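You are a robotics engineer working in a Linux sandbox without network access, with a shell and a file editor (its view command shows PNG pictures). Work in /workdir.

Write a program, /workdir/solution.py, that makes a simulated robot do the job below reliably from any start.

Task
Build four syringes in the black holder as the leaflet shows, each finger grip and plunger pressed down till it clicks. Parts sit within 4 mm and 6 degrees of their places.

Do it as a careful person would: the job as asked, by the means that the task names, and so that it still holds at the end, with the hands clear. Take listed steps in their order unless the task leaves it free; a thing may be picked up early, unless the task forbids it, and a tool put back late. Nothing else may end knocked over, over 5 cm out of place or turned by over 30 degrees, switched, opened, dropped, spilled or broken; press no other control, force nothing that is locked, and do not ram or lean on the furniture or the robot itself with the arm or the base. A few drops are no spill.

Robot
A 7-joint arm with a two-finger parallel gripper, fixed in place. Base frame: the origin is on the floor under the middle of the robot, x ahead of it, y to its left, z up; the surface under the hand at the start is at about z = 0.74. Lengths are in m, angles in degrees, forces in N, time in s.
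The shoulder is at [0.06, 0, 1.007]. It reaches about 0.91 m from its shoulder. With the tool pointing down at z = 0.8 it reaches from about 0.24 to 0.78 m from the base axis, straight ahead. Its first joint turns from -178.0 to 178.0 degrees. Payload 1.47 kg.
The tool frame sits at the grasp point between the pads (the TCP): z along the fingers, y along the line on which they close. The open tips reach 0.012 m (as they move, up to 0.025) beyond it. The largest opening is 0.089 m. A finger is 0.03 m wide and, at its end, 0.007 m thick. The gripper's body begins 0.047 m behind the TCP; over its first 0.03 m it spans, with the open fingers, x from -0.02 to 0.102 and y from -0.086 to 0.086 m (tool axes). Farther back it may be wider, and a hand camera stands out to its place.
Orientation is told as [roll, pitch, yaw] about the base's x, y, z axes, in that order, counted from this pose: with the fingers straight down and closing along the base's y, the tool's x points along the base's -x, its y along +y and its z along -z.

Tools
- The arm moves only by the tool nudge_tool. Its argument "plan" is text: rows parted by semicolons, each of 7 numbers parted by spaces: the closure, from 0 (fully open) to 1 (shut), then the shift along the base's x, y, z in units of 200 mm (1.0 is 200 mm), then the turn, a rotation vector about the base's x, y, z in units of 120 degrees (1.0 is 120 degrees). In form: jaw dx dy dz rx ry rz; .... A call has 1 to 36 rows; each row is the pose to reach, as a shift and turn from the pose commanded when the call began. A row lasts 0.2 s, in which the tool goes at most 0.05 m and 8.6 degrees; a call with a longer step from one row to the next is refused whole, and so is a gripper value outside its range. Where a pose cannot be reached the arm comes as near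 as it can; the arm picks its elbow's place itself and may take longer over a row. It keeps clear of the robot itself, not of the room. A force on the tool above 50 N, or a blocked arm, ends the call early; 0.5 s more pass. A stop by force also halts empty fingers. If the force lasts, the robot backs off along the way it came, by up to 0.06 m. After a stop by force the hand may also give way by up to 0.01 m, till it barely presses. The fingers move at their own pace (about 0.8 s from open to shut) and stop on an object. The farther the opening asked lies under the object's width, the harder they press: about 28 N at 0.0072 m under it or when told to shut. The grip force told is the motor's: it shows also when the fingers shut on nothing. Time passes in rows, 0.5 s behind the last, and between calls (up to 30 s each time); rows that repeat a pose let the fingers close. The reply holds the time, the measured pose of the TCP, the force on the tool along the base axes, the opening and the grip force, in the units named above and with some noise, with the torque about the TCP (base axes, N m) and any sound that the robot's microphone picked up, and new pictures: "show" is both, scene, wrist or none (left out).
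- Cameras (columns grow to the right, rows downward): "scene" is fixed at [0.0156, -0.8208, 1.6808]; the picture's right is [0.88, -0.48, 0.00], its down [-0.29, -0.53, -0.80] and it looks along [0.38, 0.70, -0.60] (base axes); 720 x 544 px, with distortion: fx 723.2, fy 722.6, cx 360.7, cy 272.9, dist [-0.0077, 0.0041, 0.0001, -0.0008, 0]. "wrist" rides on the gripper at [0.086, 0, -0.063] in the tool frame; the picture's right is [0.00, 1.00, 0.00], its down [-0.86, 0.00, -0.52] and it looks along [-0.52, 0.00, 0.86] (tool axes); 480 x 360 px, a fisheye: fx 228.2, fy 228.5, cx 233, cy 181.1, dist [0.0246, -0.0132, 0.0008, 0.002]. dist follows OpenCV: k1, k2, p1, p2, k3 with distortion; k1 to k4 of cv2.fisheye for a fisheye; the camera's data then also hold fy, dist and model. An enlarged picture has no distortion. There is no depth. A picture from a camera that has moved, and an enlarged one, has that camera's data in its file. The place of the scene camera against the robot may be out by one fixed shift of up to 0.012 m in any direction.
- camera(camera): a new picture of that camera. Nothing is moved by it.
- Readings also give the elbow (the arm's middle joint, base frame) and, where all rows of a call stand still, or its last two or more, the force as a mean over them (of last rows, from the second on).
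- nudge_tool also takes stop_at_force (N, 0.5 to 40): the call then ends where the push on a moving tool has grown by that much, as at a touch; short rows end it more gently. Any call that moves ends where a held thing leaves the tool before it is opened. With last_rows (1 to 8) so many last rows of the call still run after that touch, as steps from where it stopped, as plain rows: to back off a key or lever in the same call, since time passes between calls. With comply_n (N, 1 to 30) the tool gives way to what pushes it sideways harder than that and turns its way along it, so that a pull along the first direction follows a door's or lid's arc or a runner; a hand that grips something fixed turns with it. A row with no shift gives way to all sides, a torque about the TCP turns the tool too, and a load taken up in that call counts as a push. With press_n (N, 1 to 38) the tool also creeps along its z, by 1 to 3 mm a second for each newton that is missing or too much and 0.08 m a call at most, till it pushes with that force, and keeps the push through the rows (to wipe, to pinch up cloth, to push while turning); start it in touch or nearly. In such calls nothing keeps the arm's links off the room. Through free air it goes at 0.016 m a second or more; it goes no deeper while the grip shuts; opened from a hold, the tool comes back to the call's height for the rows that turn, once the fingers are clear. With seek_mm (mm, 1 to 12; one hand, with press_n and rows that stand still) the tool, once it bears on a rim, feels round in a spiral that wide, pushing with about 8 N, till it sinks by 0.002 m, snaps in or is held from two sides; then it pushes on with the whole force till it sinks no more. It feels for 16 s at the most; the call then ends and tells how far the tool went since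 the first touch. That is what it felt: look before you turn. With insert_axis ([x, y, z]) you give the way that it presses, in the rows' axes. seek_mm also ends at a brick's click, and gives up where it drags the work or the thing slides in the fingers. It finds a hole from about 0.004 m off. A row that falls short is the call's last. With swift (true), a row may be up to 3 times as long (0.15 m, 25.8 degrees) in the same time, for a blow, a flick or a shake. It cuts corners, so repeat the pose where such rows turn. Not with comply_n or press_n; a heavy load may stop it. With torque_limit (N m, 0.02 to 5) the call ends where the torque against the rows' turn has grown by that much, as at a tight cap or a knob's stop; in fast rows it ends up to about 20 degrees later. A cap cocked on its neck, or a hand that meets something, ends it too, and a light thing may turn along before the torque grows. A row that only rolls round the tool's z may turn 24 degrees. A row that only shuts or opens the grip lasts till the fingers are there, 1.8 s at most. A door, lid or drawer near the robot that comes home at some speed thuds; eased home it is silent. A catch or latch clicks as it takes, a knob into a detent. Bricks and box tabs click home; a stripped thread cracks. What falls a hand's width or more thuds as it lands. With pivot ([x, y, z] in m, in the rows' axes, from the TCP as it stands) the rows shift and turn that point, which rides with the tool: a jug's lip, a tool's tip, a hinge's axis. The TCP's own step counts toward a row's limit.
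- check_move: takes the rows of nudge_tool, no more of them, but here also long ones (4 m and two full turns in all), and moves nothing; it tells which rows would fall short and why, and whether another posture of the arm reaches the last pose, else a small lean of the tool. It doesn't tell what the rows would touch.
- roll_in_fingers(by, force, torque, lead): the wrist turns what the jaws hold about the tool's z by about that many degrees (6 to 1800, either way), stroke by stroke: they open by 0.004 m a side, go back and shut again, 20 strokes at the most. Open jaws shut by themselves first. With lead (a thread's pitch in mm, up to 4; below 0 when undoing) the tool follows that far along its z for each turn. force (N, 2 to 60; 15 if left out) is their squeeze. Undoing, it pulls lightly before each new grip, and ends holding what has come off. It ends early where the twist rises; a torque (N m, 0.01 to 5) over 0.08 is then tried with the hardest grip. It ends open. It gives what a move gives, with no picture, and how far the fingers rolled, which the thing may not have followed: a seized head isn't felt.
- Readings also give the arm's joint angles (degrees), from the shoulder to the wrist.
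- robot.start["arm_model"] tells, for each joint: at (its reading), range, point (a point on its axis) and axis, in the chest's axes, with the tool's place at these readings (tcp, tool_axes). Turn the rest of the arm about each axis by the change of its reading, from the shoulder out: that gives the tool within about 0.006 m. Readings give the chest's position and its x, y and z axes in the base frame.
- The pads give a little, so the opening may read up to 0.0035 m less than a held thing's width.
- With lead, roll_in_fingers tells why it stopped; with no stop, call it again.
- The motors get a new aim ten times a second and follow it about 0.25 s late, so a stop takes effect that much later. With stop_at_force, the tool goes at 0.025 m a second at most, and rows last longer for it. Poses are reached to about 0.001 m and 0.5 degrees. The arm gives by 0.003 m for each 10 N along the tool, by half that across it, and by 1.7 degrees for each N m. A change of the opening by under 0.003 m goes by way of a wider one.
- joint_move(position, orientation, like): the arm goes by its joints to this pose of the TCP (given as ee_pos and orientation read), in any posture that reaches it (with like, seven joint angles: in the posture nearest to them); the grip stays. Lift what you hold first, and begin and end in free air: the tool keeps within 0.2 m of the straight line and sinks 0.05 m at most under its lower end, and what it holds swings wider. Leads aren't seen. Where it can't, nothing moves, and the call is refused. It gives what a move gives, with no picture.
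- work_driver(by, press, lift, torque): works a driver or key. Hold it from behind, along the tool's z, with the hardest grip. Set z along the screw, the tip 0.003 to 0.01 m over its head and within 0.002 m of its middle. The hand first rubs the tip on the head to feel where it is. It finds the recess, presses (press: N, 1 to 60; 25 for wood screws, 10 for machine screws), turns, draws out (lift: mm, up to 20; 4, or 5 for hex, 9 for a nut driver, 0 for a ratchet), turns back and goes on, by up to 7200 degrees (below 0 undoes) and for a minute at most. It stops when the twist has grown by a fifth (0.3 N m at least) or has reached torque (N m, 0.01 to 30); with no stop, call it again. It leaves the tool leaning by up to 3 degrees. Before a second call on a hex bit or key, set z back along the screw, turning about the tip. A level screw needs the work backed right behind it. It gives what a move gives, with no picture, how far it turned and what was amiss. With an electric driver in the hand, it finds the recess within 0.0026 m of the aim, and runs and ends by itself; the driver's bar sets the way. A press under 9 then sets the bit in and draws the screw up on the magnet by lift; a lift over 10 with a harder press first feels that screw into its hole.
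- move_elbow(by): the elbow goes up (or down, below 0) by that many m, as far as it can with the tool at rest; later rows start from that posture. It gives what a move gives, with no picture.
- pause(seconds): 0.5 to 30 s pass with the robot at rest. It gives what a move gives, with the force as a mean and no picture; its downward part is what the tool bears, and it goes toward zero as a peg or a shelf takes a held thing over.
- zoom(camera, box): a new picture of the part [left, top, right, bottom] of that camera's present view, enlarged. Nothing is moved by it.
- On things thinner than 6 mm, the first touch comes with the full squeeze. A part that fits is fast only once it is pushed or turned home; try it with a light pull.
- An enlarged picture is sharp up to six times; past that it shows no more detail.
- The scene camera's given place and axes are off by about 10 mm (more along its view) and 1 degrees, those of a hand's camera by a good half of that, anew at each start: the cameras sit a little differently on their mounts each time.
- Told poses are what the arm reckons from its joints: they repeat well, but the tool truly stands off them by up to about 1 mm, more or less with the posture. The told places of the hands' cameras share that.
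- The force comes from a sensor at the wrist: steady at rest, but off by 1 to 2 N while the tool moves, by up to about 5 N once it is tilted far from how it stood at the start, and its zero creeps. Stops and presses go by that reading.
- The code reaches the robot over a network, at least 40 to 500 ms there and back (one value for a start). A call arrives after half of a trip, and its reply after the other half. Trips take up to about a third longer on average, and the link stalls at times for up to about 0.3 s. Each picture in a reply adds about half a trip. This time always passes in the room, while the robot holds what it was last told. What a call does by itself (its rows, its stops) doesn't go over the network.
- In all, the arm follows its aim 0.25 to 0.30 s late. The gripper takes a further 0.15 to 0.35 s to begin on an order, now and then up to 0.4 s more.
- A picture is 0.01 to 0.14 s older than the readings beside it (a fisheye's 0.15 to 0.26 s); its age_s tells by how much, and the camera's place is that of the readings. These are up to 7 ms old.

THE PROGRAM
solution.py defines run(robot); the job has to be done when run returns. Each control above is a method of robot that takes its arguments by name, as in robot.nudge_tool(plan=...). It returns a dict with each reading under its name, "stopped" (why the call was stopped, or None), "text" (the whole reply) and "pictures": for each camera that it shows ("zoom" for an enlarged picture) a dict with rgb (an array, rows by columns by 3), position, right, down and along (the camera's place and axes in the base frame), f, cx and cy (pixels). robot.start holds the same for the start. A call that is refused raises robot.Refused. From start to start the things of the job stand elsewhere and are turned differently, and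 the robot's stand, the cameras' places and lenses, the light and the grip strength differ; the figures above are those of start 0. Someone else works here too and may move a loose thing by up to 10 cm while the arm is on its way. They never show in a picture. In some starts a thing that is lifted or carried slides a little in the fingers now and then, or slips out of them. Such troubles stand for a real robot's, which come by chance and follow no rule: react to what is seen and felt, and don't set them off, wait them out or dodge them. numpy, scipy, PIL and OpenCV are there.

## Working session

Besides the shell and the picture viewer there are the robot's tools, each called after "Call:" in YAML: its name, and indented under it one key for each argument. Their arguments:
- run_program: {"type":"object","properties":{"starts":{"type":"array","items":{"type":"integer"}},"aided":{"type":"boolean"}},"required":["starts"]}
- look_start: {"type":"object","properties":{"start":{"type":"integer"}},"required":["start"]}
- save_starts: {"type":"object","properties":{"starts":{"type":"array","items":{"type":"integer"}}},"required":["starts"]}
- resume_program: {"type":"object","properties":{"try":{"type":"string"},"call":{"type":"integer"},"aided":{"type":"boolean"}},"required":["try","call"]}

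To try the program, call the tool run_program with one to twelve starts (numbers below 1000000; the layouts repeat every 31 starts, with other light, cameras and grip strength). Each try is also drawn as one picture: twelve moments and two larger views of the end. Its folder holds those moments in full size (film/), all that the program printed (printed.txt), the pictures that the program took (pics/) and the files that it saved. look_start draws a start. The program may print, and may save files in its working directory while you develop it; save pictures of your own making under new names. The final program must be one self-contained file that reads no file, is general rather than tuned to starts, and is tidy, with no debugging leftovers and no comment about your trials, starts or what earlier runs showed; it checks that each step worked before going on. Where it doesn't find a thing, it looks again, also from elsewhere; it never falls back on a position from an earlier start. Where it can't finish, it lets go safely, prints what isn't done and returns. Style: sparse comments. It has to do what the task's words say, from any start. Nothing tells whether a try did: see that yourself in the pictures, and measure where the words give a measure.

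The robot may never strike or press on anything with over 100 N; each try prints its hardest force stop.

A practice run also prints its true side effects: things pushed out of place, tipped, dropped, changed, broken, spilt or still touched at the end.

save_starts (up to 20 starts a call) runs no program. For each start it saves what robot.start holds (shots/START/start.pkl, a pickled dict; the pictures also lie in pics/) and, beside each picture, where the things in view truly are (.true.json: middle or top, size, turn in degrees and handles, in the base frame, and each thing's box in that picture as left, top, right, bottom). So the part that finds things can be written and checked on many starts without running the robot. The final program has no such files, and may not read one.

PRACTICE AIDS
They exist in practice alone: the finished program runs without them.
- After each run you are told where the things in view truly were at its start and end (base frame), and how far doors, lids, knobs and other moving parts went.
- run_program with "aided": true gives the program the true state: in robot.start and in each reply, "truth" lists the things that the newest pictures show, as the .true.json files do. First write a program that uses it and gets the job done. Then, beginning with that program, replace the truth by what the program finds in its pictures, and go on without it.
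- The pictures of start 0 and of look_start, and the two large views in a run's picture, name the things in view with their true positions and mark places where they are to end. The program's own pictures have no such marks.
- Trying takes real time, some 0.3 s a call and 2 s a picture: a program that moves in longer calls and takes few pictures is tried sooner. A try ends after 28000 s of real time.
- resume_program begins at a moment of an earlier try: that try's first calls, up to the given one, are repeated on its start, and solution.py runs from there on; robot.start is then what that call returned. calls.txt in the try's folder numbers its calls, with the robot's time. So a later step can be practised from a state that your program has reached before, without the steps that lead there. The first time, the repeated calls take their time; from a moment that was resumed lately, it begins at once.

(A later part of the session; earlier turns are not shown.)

Call:
run_program:
  starts: [28,29,30,281,284,287,290,293,296,299,302,305]

```text
start 28: the program ran to its end; ended at 746 s after 401 calls; force stops 0; side effects: none; picture: runs/033_start28/film.png
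truly, at the start (base frame, m): glass barrel middle [0.45, 0.334, 0.793], turned 79.0 degrees; glass barrel middle [0.477, 0.184, 0.793], turned 120.0 degrees; glass barrel middle [0.587, 0.074, 0.793], turned 78.0 degrees; glass barrel middle [0.601, -0.022, 0.755], turned -53.0 degrees; finger grip middle [0.436, 0.106, 0.745], turned 37.0 degrees; plunger middle [0.557, -0.258, 0.807], turned -73.0 degrees; finger grip middle [0.419, 0.301, 0.745], turned 24.0 degrees; plunger middle [0.571, -0.306, 0.807], turned -53.0 degrees; finger grip middle [0.342, 0.075, 0.745], turned -46.0 degrees; plunger middle [0.586, -0.354, 0.807], turned -33.0 degrees; finger grip middle [0.646, -0.021, 0.745], turned 21.0 degrees; plunger middle [0.6, -0.402, 0.807], turned -13.0 degrees; leaflet middle [0.819, 0.002, 0.873], turned -89.0 degrees; barrel stand middle [0.608, 0.308, 0.767], turned 0.0 degrees; plunger stand middle [0.579, -0.33, 0.755], turned 17.0 degrees
truly, at the end (base frame, m): glass barrel middle [0.538, -0.152, 0.802], turned 0.0 degrees; glass barrel middle [0.538, 0.168, 0.801], turned 3.0 degrees; glass barrel middle [0.538, -0.087, 0.801], turned -69.0 degrees; finger grip middle [0.538, 0.168, 0.855], turned -90.0 degrees; plunger middle [0.538, -0.087, 0.83], turned -13.0 degrees; finger grip middle [0.539, -0.152, 0.855], turned -88.0 degrees; plunger middle [0.538, 0.168, 0.83], turned 40.0 degrees; finger grip middle [0.539, 0.103, 0.855], turned -89.0 degrees; plunger middle [0.538, 0.103, 0.83], turned 42.0 degrees; finger grip middle [0.538, -0.087, 0.855], turned -89.0 degrees; plunger middle [0.539, -0.152, 0.83], turned -28.0 degrees; barrel stand middle [0.608, 0.308, 0.767], turned 0.0 degrees
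All four syringes are built.

start 29: the program ran to its end; ended at 781 s after 452 calls; force stops 0; side effects: none; picture: runs/033_start29/film.png
truly, at the start (base frame, m): glass barrel middle [0.585, 0.436, 0.793], turned 14.0 degrees; glass barrel middle [0.517, 0.445, 0.793], turned 145.0 degrees; glass barrel middle [0.573, 0.078, 0.759], turned -55.0 degrees; glass barrel middle [0.47, 0.265, 0.793], turned -179.0 degrees; finger grip middle [0.666, 0.065, 0.745], turned 143.0 degrees; plunger middle [0.734, -0.149, 0.807], turned -122.0 degrees; finger grip middle [0.399, 0.288, 0.745], turned 89.0 degrees; plunger middle [0.707, -0.191, 0.807], turned -102.0 degrees; finger grip middle [0.55, -0.147, 0.745], turned 115.0 degrees; plunger middle [0.68, -0.234, 0.807], turned -82.0 degrees; finger grip middle [0.44, 0.1, 0.745], turned 105.0 degrees; plunger middle [0.654, -0.276, 0.807], turned -62.0 degrees
truly, at the end (base frame, m): glass barrel middle [0.588, -0.052, 0.801], turned 42.0 degrees; glass barrel middle [0.588, 0.203, 0.801], turned -159.0 degrees; glass barrel middle [0.588, 0.013, 0.801], turned -52.0 degrees; glass barrel middle [0.588, 0.268, 0.802], turned 166.0 degrees; finger grip middle [0.588, -0.052, 0.855], turned 88.0 degrees; plunger middle [0.588, -0.052, 0.83], turned -179.0 degrees; finger grip middle [0.588, 0.203, 0.855], turned -89.0 degrees; plunger middle [0.588, 0.268, 0.83], turned -147.0 degrees; finger grip middle [0.588, 0.268, 0.855], turned 90.0 degrees; plunger middle [0.588, 0.203, 0.83], turned 53.0 degrees; finger grip middle [0.588, 0.013, 0.855], turned -90.0 degrees; plunger middle [0.588, 0.013, 0.83], turned -119.0 degrees; barrel stand middle [0.658, 0.408, 0.767], turned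 0.0 degrees
Setback: a finger grip is not where it was.
All four syringes are built.

start 30: the program ran to its end; ended at 804 s after 380 calls; force stops 0; side effects: none; picture: runs/033_start30/film.png
truly, at the start (base frame, m): glass barrel middle [0.531, 0.537, 0.793], turned 169.0 degrees; glass barrel middle [0.583, 0.381, 0.793], turned -176.0 degrees; glass barrel middle [0.433, 0.375, 0.793], turned 149.0 degrees; glass barrel middle [0.665, 0.061, 0.793], turned -152.0 degrees; finger grip middle [0.424, 0.257, 0.745], turned 42.0 degrees; plunger middle [0.69, -0.144, 0.807], turned -114.0 degrees; finger grip middle [0.539, -0.138, 0.745], turned 167.0 degrees; plunger middle [0.67, -0.19, 0.807], turned -94.0 degrees; finger grip middle [0.429, -0.035, 0.745], turned -168.0 degrees; plunger middle [0.649, -0.235, 0.807], turned -74.0 degrees; finger grip middle [0.646, 0.08, 0.745], turned 19.0 degrees; plunger middle [0.629, -0.281, 0.807], turned -54.0 degrees
truly, at the end (base frame, m): glass barrel middle [0.538, -0.052, 0.801], turned 94.0 degrees; glass barrel middle [0.538, 0.203, 0.801], turned -175.0 degrees; glass barrel middle [0.538, 0.268, 0.802], turned -94.0 degrees; glass barrel middle [0.538, 0.013, 0.802], turned -168.0 degrees; finger grip middle [0.538, 0.268, 0.855], turned 90.0 degrees; plunger middle [0.538, 0.268, 0.83], turned -175.0 degrees; finger grip middle [0.538, -0.052, 0.855], turned -90.0 degrees; plunger middle [0.538, 0.203, 0.83], turned -17.0 degrees; finger grip middle [0.538, 0.013, 0.855], turned -91.0 degrees; plunger middle [0.538, 0.013, 0.83], turned 30.0 degrees; finger grip middle [0.538, 0.203, 0.855], turned -88.0 degrees; plunger middle [0.538, -0.052, 0.83], turned -118.0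 degrees; barrel stand middle [0.622, 0.422, 0.767], turned 9.0 degrees
All four syringes are built.

start 281: the program ran to its end; ended at 820 s after 384 calls; force stops 0; side effects: none; picture: runs/033_start281/film.png
truly, at the start (base frame, m): glass barrel middle [0.495, 0.184, 0.793], turned 118.0 degrees; glass barrel middle [0.553, 0.356, 0.793], turned -177.0 degrees; glass barrel middle [0.475, 0.264, 0.793], turned -18.0 degrees; glass barrel middle [0.791, 0.34, 0.775], turned -95.0 degrees; finger grip middle [0.748, 0.157, 0.745], turned -90.0 degrees; plunger middle [0.582, -0.198, 0.807], turned -73.0 degrees; finger grip middle [0.479, 0.129, 0.745], turned 70.0 degrees; plunger middle [0.596, -0.246, 0.807], turned -53.0 degrees; finger grip middle [0.469, -0.087, 0.745], turned 169.0 degrees; plunger middle [0.61, -0.294, 0.807], turned -33.0 degrees; finger grip middle [0.735, 0.014, 0.745], turned -2.0 degrees; plunger middle [0.625, -0.342, 0.807], turned -13.0 degrees; plunger stand middle [0.603, -0.27, 0.755], turned 17.0 degrees
truly, at the end (base frame, m): glass barrel middle [0.638, 0.153, 0.801], turned 131.0 degrees; glass barrel middle [0.638, 0.218, 0.802], turned -160.0 degrees; glass barrel middle [0.638, -0.102, 0.801], turned -111.0 degrees; glass barrel middle [0.638, -0.037, 0.801], turned -43.0 degrees; finger grip middle [0.639, 0.218, 0.855], turned 92.0 degrees; plunger middle [0.638, -0.037, 0.83], turned 2.0 degrees; finger grip middle [0.638, -0.102, 0.855], turned -91.0 degrees; plunger middle [0.638, 0.218, 0.83], turned -143.0 degrees; finger grip middle [0.638, 0.153, 0.855], turned -90.0 degrees; plunger middle [0.638, -0.102, 0.83], turned -3.0 degrees; finger grip middle [0.638, -0.037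, 0.855], turned 90.0 degrees; plunger middle [0.638, 0.153, 0.83], turned 77.0 degrees
All four syringes are built.

start 284: the program ran to its end; ended at 827 s after 454 calls; force stops 0; side effects: none; picture: runs/033_start284/film.png
truly, at the start (base frame, m): glass barrel middle [0.464, 0.133, 0.793], turned 19.0 degrees; glass barrel middle [0.553, 0.36, 0.793], turned -17.0 degrees; glass barrel middle [0.469, 0.281, 0.753], turned 140.0 degrees; glass barrel middle [0.552, 0.512, 0.793], turned -152.0 degrees; finger grip middle [0.508, 0.346, 0.745], turned -20.0 degrees; plunger middle [0.651, -0.197, 0.807], turned -86.0 degrees; finger grip middle [0.386, 0.255, 0.745], turned 104.0 degrees; plunger middle [0.655, -0.247, 0.807], turned -66.0 degrees; finger grip middle [0.656, 0.137, 0.745], turned 168.0 degrees; plunger middle [0.658, -0.297, 0.807], turned -46.0 degrees; finger grip middle [0.424, -0.188, 0.745], turned -40.0 degrees; plunger middle [0.662, -0.347, 0.807], turned -26.0 degrees
truly, at the end (base frame, m): glass barrel middle [0.538, -0.037, 0.801], turned -132.0 degrees; glass barrel middle [0.538, -0.102, 0.801], turned 131.0 degrees; glass barrel middle [0.538, 0.153, 0.801], turned 76.0 degrees; glass barrel middle [0.538, 0.218, 0.801], turned -153.0 degrees; finger grip middle [0.538, 0.218, 0.855], turned -90.0 degrees; plunger middle [0.538, -0.102, 0.83], turned 154.0 degrees; finger grip middle [0.538, -0.102, 0.855], turned 88.0 degrees; plunger middle [0.538, 0.153, 0.83], turned 84.0 degrees; finger grip middle [0.538, -0.037, 0.855], turned -90.0 degrees; plunger middle [0.538, 0.218, 0.83], turned 29.0 degrees; finger grip middle [0.538, 0.153, 0.855], turned 90.0 degrees; plunger middle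 [0.538, -0.037, 0.83], turned 64.0 degrees; barrel stand middle [0.605, 0.358, 0.767], turned 4.0 degrees
Setback: a barrel is not where it was.
Setback: the arm fell short.
Setback: a finger grip is not where it was.
All four syringes are built.

start 287: the program ran to its end; ended at 870 s after 443 calls; force stops 0; side effects: none; picture: runs/033_start287/film.png
truly, at the start (base frame, m): glass barrel middle [0.584, 0.2, 0.793], turned 64.0 degrees; glass barrel middle [0.492, 0.417, 0.793], turned 40.0 degrees; glass barrel middle [0.624, 0.353, 0.793], turned 70.0 degrees; glass barrel middle [0.468, 0.334, 0.793], turned 71.0 degrees; finger grip middle [0.426, 0.296, 0.745], turned 3.0 degrees; plunger middle [0.648, -0.218, 0.807], turned -95.0 degrees; finger grip middle [0.436, 0.052, 0.745], turned -40.0 degrees; plunger middle [0.644, -0.268, 0.807], turned -75.0 degrees; finger grip middle [0.346, 0.057, 0.745], turned -35.0 degrees; plunger middle [0.64, -0.318, 0.807], turned -55.0 degrees; finger grip middle [0.655, 0.168, 0.745], turned 46.0 degrees; plunger middle [0.635, -0.368, 0.807], turned -35.0 degrees; plunger stand middle [0.642, -0.293, 0.755], turned -5.0 degrees
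truly, at the end (base frame, m): glass barrel middle [0.538, 0.153, 0.801], turned 108.0 degrees; glass barrel middle [0.538, -0.102, 0.802], turned -168.0 degrees; glass barrel middle [0.538, -0.037, 0.801], turned 143.0 degrees; glass barrel middle [0.538, 0.218, 0.801], turned 60.0 degrees; finger grip middle [0.538, 0.218, 0.855], turned -90.0 degrees; plunger middle [0.538, 0.218, 0.83], turned -155.0 degrees; finger grip middle [0.538, -0.037, 0.855], turned 90.0 degrees; plunger middle [0.538, -0.037, 0.83], turned -165.0 degrees; finger grip middle [0.538, 0.153, 0.855], turned 89.0 degrees; plunger middle [0.538, -0.102, 0.83], turned 35.0 degrees; finger grip middle [0.539, -0.102, 0.855], turned -90.0 degrees; plunger middle [0.538, 0.153, 0.83], turned 70.0 degrees; barrel stand middle [0.57, 0.379, 0.767], turned 4.0 degrees; leaflet middle [0.821, 0.111, 0.873], turned -95.0 degrees
Setback: a finger grip is not where it was.
All four syringes are built.

start 290: the program ran to its end; ended at 668 s after 388 calls; force stops 0; side effects: none; picture: runs/033_start290/film.png
truly, at the start (base frame, m): glass barrel middle [0.666, 0.464, 0.793], turned 38.0 degrees; glass barrel middle [0.51, 0.386, 0.793], turned 39.0 degrees; glass barrel middle [0.518, -0.024, 0.759], turned -47.0 degrees; glass barrel middle [0.427, -0.055, 0.793], turned 9.0 degrees; finger grip middle [0.265, -0.053, 0.745], turned -80.0 degrees; plunger middle [0.546, -0.261, 0.807], turned -70.0 degrees; finger grip middle [0.625, -0.091, 0.745], turned 118.0 degrees; plunger middle [0.563, -0.308, 0.807], turned -50.0 degrees; finger grip middle [0.411, 0.225, 0.745], turned -178.0 degrees; plunger middle [0.581, -0.355, 0.807], turned -30.0 degrees; finger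 grip middle [0.691, -0.224, 0.745], turned -113.0 degrees; plunger middle [0.598, -0.402, 0.807], turned -10.0 degrees; barrel stand middle [0.608, 0.308, 0.767], turned 0.0 degrees
truly, at the end (base frame, m): glass barrel middle [0.538, 0.168, 0.801], turned -127.0 degrees; glass barrel middle [0.538, 0.103, 0.801], turned 85.0 degrees; glass barrel middle [0.538, -0.087, 0.801], turned -44.0 degrees; glass barrel middle [0.538, -0.152, 0.801], turned -6.0 degrees; finger grip middle [0.538, 0.103, 0.855], turned -89.0 degrees; plunger middle [0.538, 0.168, 0.83], turned -10.0 degrees; finger grip middle [0.538, -0.152, 0.855], turned 90.0 degrees; plunger middle [0.538, 0.103, 0.83], turned 26.0 degrees; finger grip middle [0.538, 0.168, 0.855], turned 91.0 degrees; plunger middle [0.538, -0.087, 0.83], turned -75.0 degrees; finger grip middle [0.538, -0.087, 0.855], turned 90.0 degrees; plunger middle [0.538, -0.152, 0.83], turned 50.0 degrees; barrel stand middle [0.608, 0.308, 0.767], turned 0.0 degrees; leaflet middle [0.814, 0.056, 0.873], turned -91.0 degrees
All four syringes are built.

start 293: the program ran to its end; ended at 809 s after 449 calls; force stops 0; side effects: none; picture: runs/033_start293/film.png
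truly, at the start (base frame, m): glass barrel middle [0.694, -0.012, 0.793], turned -161.0 degrees; glass barrel middle [0.821, -0.013, 0.793], turned 138.0 degrees; glass barrel middle [0.585, -0.031, 0.793], turned -145.0 degrees; glass barrel middle [0.616, -0.203, 0.759], turned 43.0 degrees; finger grip middle [0.643, -0.294, 0.745], turned -16.0 degrees; plunger middle [0.511, -0.497, 0.807], turned -112.0 degrees; finger grip middle [0.701, -0.22, 0.745], turned 1.0 degrees; plunger middle [0.493, -0.543, 0.807], turned -92.0 degrees; finger grip middle [0.27, -0.348, 0.745], turned -23.0 degrees; plunger middle [0.474, -0.59, 0.807], turned -72.0 degrees; finger grip middle [0.431, -0.315, 0.745], turned -83.0 degrees; plunger middle [0.455, -0.636, 0.807], turned -52.0 degrees
truly, at the end (base frame, m): glass barrel middle [0.531, -0.3, 0.801], turned -72.0 degrees; glass barrel middle [0.711, -0.12, 0.802], turned 18.0 degrees; glass barrel middle [0.485, -0.346, 0.801], turned 96.0 degrees; glass barrel middle [0.666, -0.166, 0.801], turned -60.0 degrees; finger grip middle [0.666, -0.166, 0.855], turned -135.0 degrees; plunger middle [0.666, -0.166, 0.83], turned -21.0 degrees; finger grip middle [0.711, -0.12, 0.855], turned -136.0 degrees; plunger middle [0.711, -0.12, 0.83], turned -2.0 degrees; finger grip middle [0.485, -0.346, 0.855], turned -134.0 degrees; plunger middle [0.531, -0.3, 0.83], turned -102.0 degrees; finger grip middle [0.531, -0.3, 0.855], turned 44.0 degrees; plunger middle [0.485, -0.346, 0.83], turned 8.0 degrees
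All four syringes are built.

start 296: the program ran to its end; ended at 848 s after 495 calls; force stops 0; side effects: none; picture: runs/033_start296/film.png
truly, at the start (base frame, m): glass barrel middle [0.483, 0.42, 0.793], turned -171.0 degrees; glass barrel middle [0.641, 0.476, 0.793], turned -127.0 degrees; glass barrel middle [0.61, 0.082, 0.793], turned 122.0 degrees; glass barrel middle [0.491, 0.018, 0.793], turned 143.0 degrees; finger grip middle [0.396, 0.243, 0.745], turned -82.0 degrees; plunger middle [0.607, -0.206, 0.807], turned -91.0 degrees; finger grip middle [0.413, 0.119, 0.745], turned 146.0 degrees; plunger middle [0.607, -0.256, 0.807], turned -71.0 degrees; finger grip middle [0.507, -0.257, 0.745], turned -5.0 degrees; plunger middle [0.606, -0.306, 0.807], turned -51.0 degrees; finger grip middle [0.709, -0.237, 0.745], turned -38.0 degrees; plunger middle [0.605, -0.356, 0.807], turned -31.0 degrees; barrel stand middle [0.603, 0.358, 0.767], turned 10.0 degrees; leaflet middle [0.777, 0.119, 0.873], turned -91.0 degrees
truly, at the end (base frame, m): glass barrel middle [0.538, -0.102, 0.801], turned -82.0 degrees; glass barrel middle [0.538, 0.218, 0.801], turned -143.0 degrees; glass barrel middle [0.538, 0.153, 0.801], turned 17.0 degrees; glass barrel middle [0.538, -0.037, 0.801], turned -21.0 degrees; finger grip middle [0.538, 0.153, 0.855], turned -90.0 degrees; plunger middle [0.538, 0.218, 0.83], turned -1.0 degrees; finger grip middle [0.538, -0.037, 0.855], turned 89.0 degrees; plunger middle [0.538, 0.153, 0.83], turned -86.0 degrees; finger grip middle [0.538, 0.218, 0.855], turned -91.0 degrees; plunger middle [0.538, -0.037, 0.83], turned -156.0 degrees; finger grip middle [0.538, -0.102, 0.855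], turned 90.0 degrees; plunger middle [0.538, -0.102, 0.83], turned -61.0 degrees; barrel stand middle [0.603, 0.358, 0.767], turned 10.0 degrees; leaflet middle [0.777, 0.119, 0.873], turned -91.0 degrees
Setback: a barrel cannot be seen from close by.
All four syringes are built.

start 299: the program ran to its end; ended at 805 s after 394 calls; force stops 0; side effects: none; picture: runs/033_start299/film.png
truly, at the start (base frame, m): glass barrel middle [0.559, 0.433, 0.793], turned -52.0 degrees; glass barrel middle [0.537, 0.341, 0.793], turned -167.0 degrees; glass barrel middle [0.612, 0.549, 0.793], turned -95.0 degrees; glass barrel middle [0.536, 0.253, 0.793], turned 83.0 degrees; finger grip middle [0.334, 0.165, 0.745], turned 33.0 degrees; plunger middle [0.658, -0.08, 0.807], turned -112.0 degrees; finger grip middle [0.489, 0.022, 0.745], turned 171.0 degrees; plunger middle [0.639, -0.126, 0.807], turned -92.0 degrees; finger grip middle [0.406, 0.342, 0.745], turned 52.0 degrees; plunger middle [0.621, -0.173, 0.807], turned -72.0 degrees; finger grip middle [0.399, -0.115, 0.745], turned -72.0 degrees; plunger middle [0.603, -0.219, 0.807], turned -52.0 degrees; plunger stand middle [0.63, -0.149, 0.755], turned -22.0 degrees
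truly, at the end (base frame, m): glass barrel middle [0.588, 0.318, 0.801], turned -97.0 degrees; glass barrel middle [0.588, 0.253, 0.801], turned 179.0 degrees; glass barrel middle [0.588, 0.063, 0.801], turned 148.0 degrees; glass barrel middle [0.588, -0.002, 0.802], turned 24.0 degrees; finger grip middle [0.588, 0.253, 0.855], turned -90.0 degrees; plunger middle [0.588, -0.002, 0.83], turned -142.0 degrees; finger grip middle [0.589, -0.002, 0.855], turned 91.0 degrees; plunger middle [0.588, 0.253, 0.83], turned 13.0 degrees; finger grip middle [0.588, 0.318, 0.855], turned 90.0 degrees; plunger middle [0.588, 0.318, 0.83], turned -131.0 degrees; finger grip middle [0.588, 0.063, 0.855], turned -88.0 degrees; plunger middle [0.588, 0.063, 0.83], turned -81.0 degrees
All four syringes are built.

start 302: the program ran to its end; ended at 848 s after 393 calls; force stops 0; side effects: none; picture: runs/033_start302/film.png
truly, at the start (base frame, m): glass barrel middle [0.44, 0.209, 0.793], turned -85.0 degrees; glass barrel middle [0.633, 0.153, 0.793], turned 113.0 degrees; glass barrel middle [0.461, 0.149, 0.793], turned 47.0 degrees; glass barrel middle [0.433, 0.297, 0.793], turned -165.0 degrees; finger grip middle [0.382, 0.132, 0.745], turned 167.0 degrees; plunger middle [0.728, -0.215, 0.807], turned -126.0 degrees; finger grip middle [0.444, -0.237, 0.745], turned -18.0 degrees; plunger middle [0.698, -0.255, 0.807], turned -106.0 degrees; finger grip middle [0.396, 0.364, 0.745], turned 174.0 degrees; plunger middle [0.669, -0.296, 0.807], turned -86.0 degrees; finger grip middle [0.411, -0.037, 0.745], turned 168.0 degrees; plunger middle [0.639, -0.336, 0.807], turned -66.0 degrees; plunger stand middle [0.684, -0.275, 0.755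], turned -36.0 degrees
truly, at the end (base frame, m): glass barrel middle [0.538, -0.102, 0.801], turned 0.0 degrees; glass barrel middle [0.538, -0.037, 0.801], turned -67.0 degrees; glass barrel middle [0.538, 0.153, 0.801], turned 16.0 degrees; glass barrel middle [0.538, 0.218, 0.801], turned 60.0 degrees; finger grip middle [0.538, 0.218, 0.855], turned -91.0 degrees; plunger middle [0.538, -0.102, 0.83], turned -171.0 degrees; finger grip middle [0.538, -0.102, 0.855], turned -90.0 degrees; plunger middle [0.538, 0.218, 0.83], turned -16.0 degrees; finger grip middle [0.538, -0.037, 0.855], turned 90.0 degrees; plunger middle [0.538, -0.037, 0.83], turned 34.0 degrees; finger grip middle [0.538, 0.153, 0.855], turned 90.0 degrees; plunger middle [0.538, 0.153, 0.83], turned -126.0 degrees; barrel stand middle [0.608, 0.358, 0.767], turned 0.0 degrees; leaflet middle [0.815, 0.128, 0.873], turned -101.0 degrees
Setback: fell short.
All four syringes are built.

start 305: the program ran to its end; ended at 789 s after 431 calls; force stops 0; side effects: none; picture: runs/033_start305/film.png
truly, at the start (base frame, m): glass barrel middle [0.599, 0.125, 0.793], turned 47.0 degrees; glass barrel middle [0.486, 0.328, 0.793], turned -8.0 degrees; glass barrel middle [0.649, 0.458, 0.793], turned -144.0 degrees; glass barrel middle [0.598, -0.006, 0.793], turned 87.0 degrees; finger grip middle [0.432, 0.179, 0.745], turned 117.0 degrees; plunger middle [0.617, -0.239, 0.807], turned -84.0 degrees; finger grip middle [0.35, 0.135, 0.745], turned 155.0 degrees; plunger middle [0.623, -0.289, 0.807], turned -64.0 degrees; finger grip middle [0.661, -0.101, 0.745], turned 176.0 degrees; plunger middle [0.628, -0.339, 0.807], turned -44.0 degrees; finger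 grip middle [0.414, -0.04, 0.745], turned -84.0 degrees; plunger middle [0.633, -0.388, 0.807], turned -24.0 degrees; plunger stand middle [0.625, -0.314, 0.755], turned 6.0 degrees
truly, at the end (base frame, m): glass barrel middle [0.538, 0.168, 0.802], turned 106.0 degrees; glass barrel middle [0.538, 0.103, 0.801], turned -7.0 degrees; glass barrel middle [0.538, -0.087, 0.801], turned -2.0 degrees; finger grip middle [0.539, 0.168, 0.855], turned 90.0 degrees; plunger middle [0.538, -0.087, 0.83], turned 171.0 degrees; finger grip middle [0.538, 0.103, 0.855], turned 90.0 degrees; plunger middle [0.538, 0.103, 0.83], turned 26.0 degrees; finger grip middle [0.538, -0.087, 0.855], turned 90.0 degrees; plunger middle [0.538, -0.152, 0.83], turned 16.0 degrees; finger grip middle [0.538, -0.152, 0.855], turned -89.0 degrees; plunger middle [0.538, 0.168, 0.83], turned 66.0 degrees; barrel stand middle [0.608, 0.308, 0.767], turned 0.0 degrees
Setback: a finger grip is not where it was.
All four syringes are built.
```

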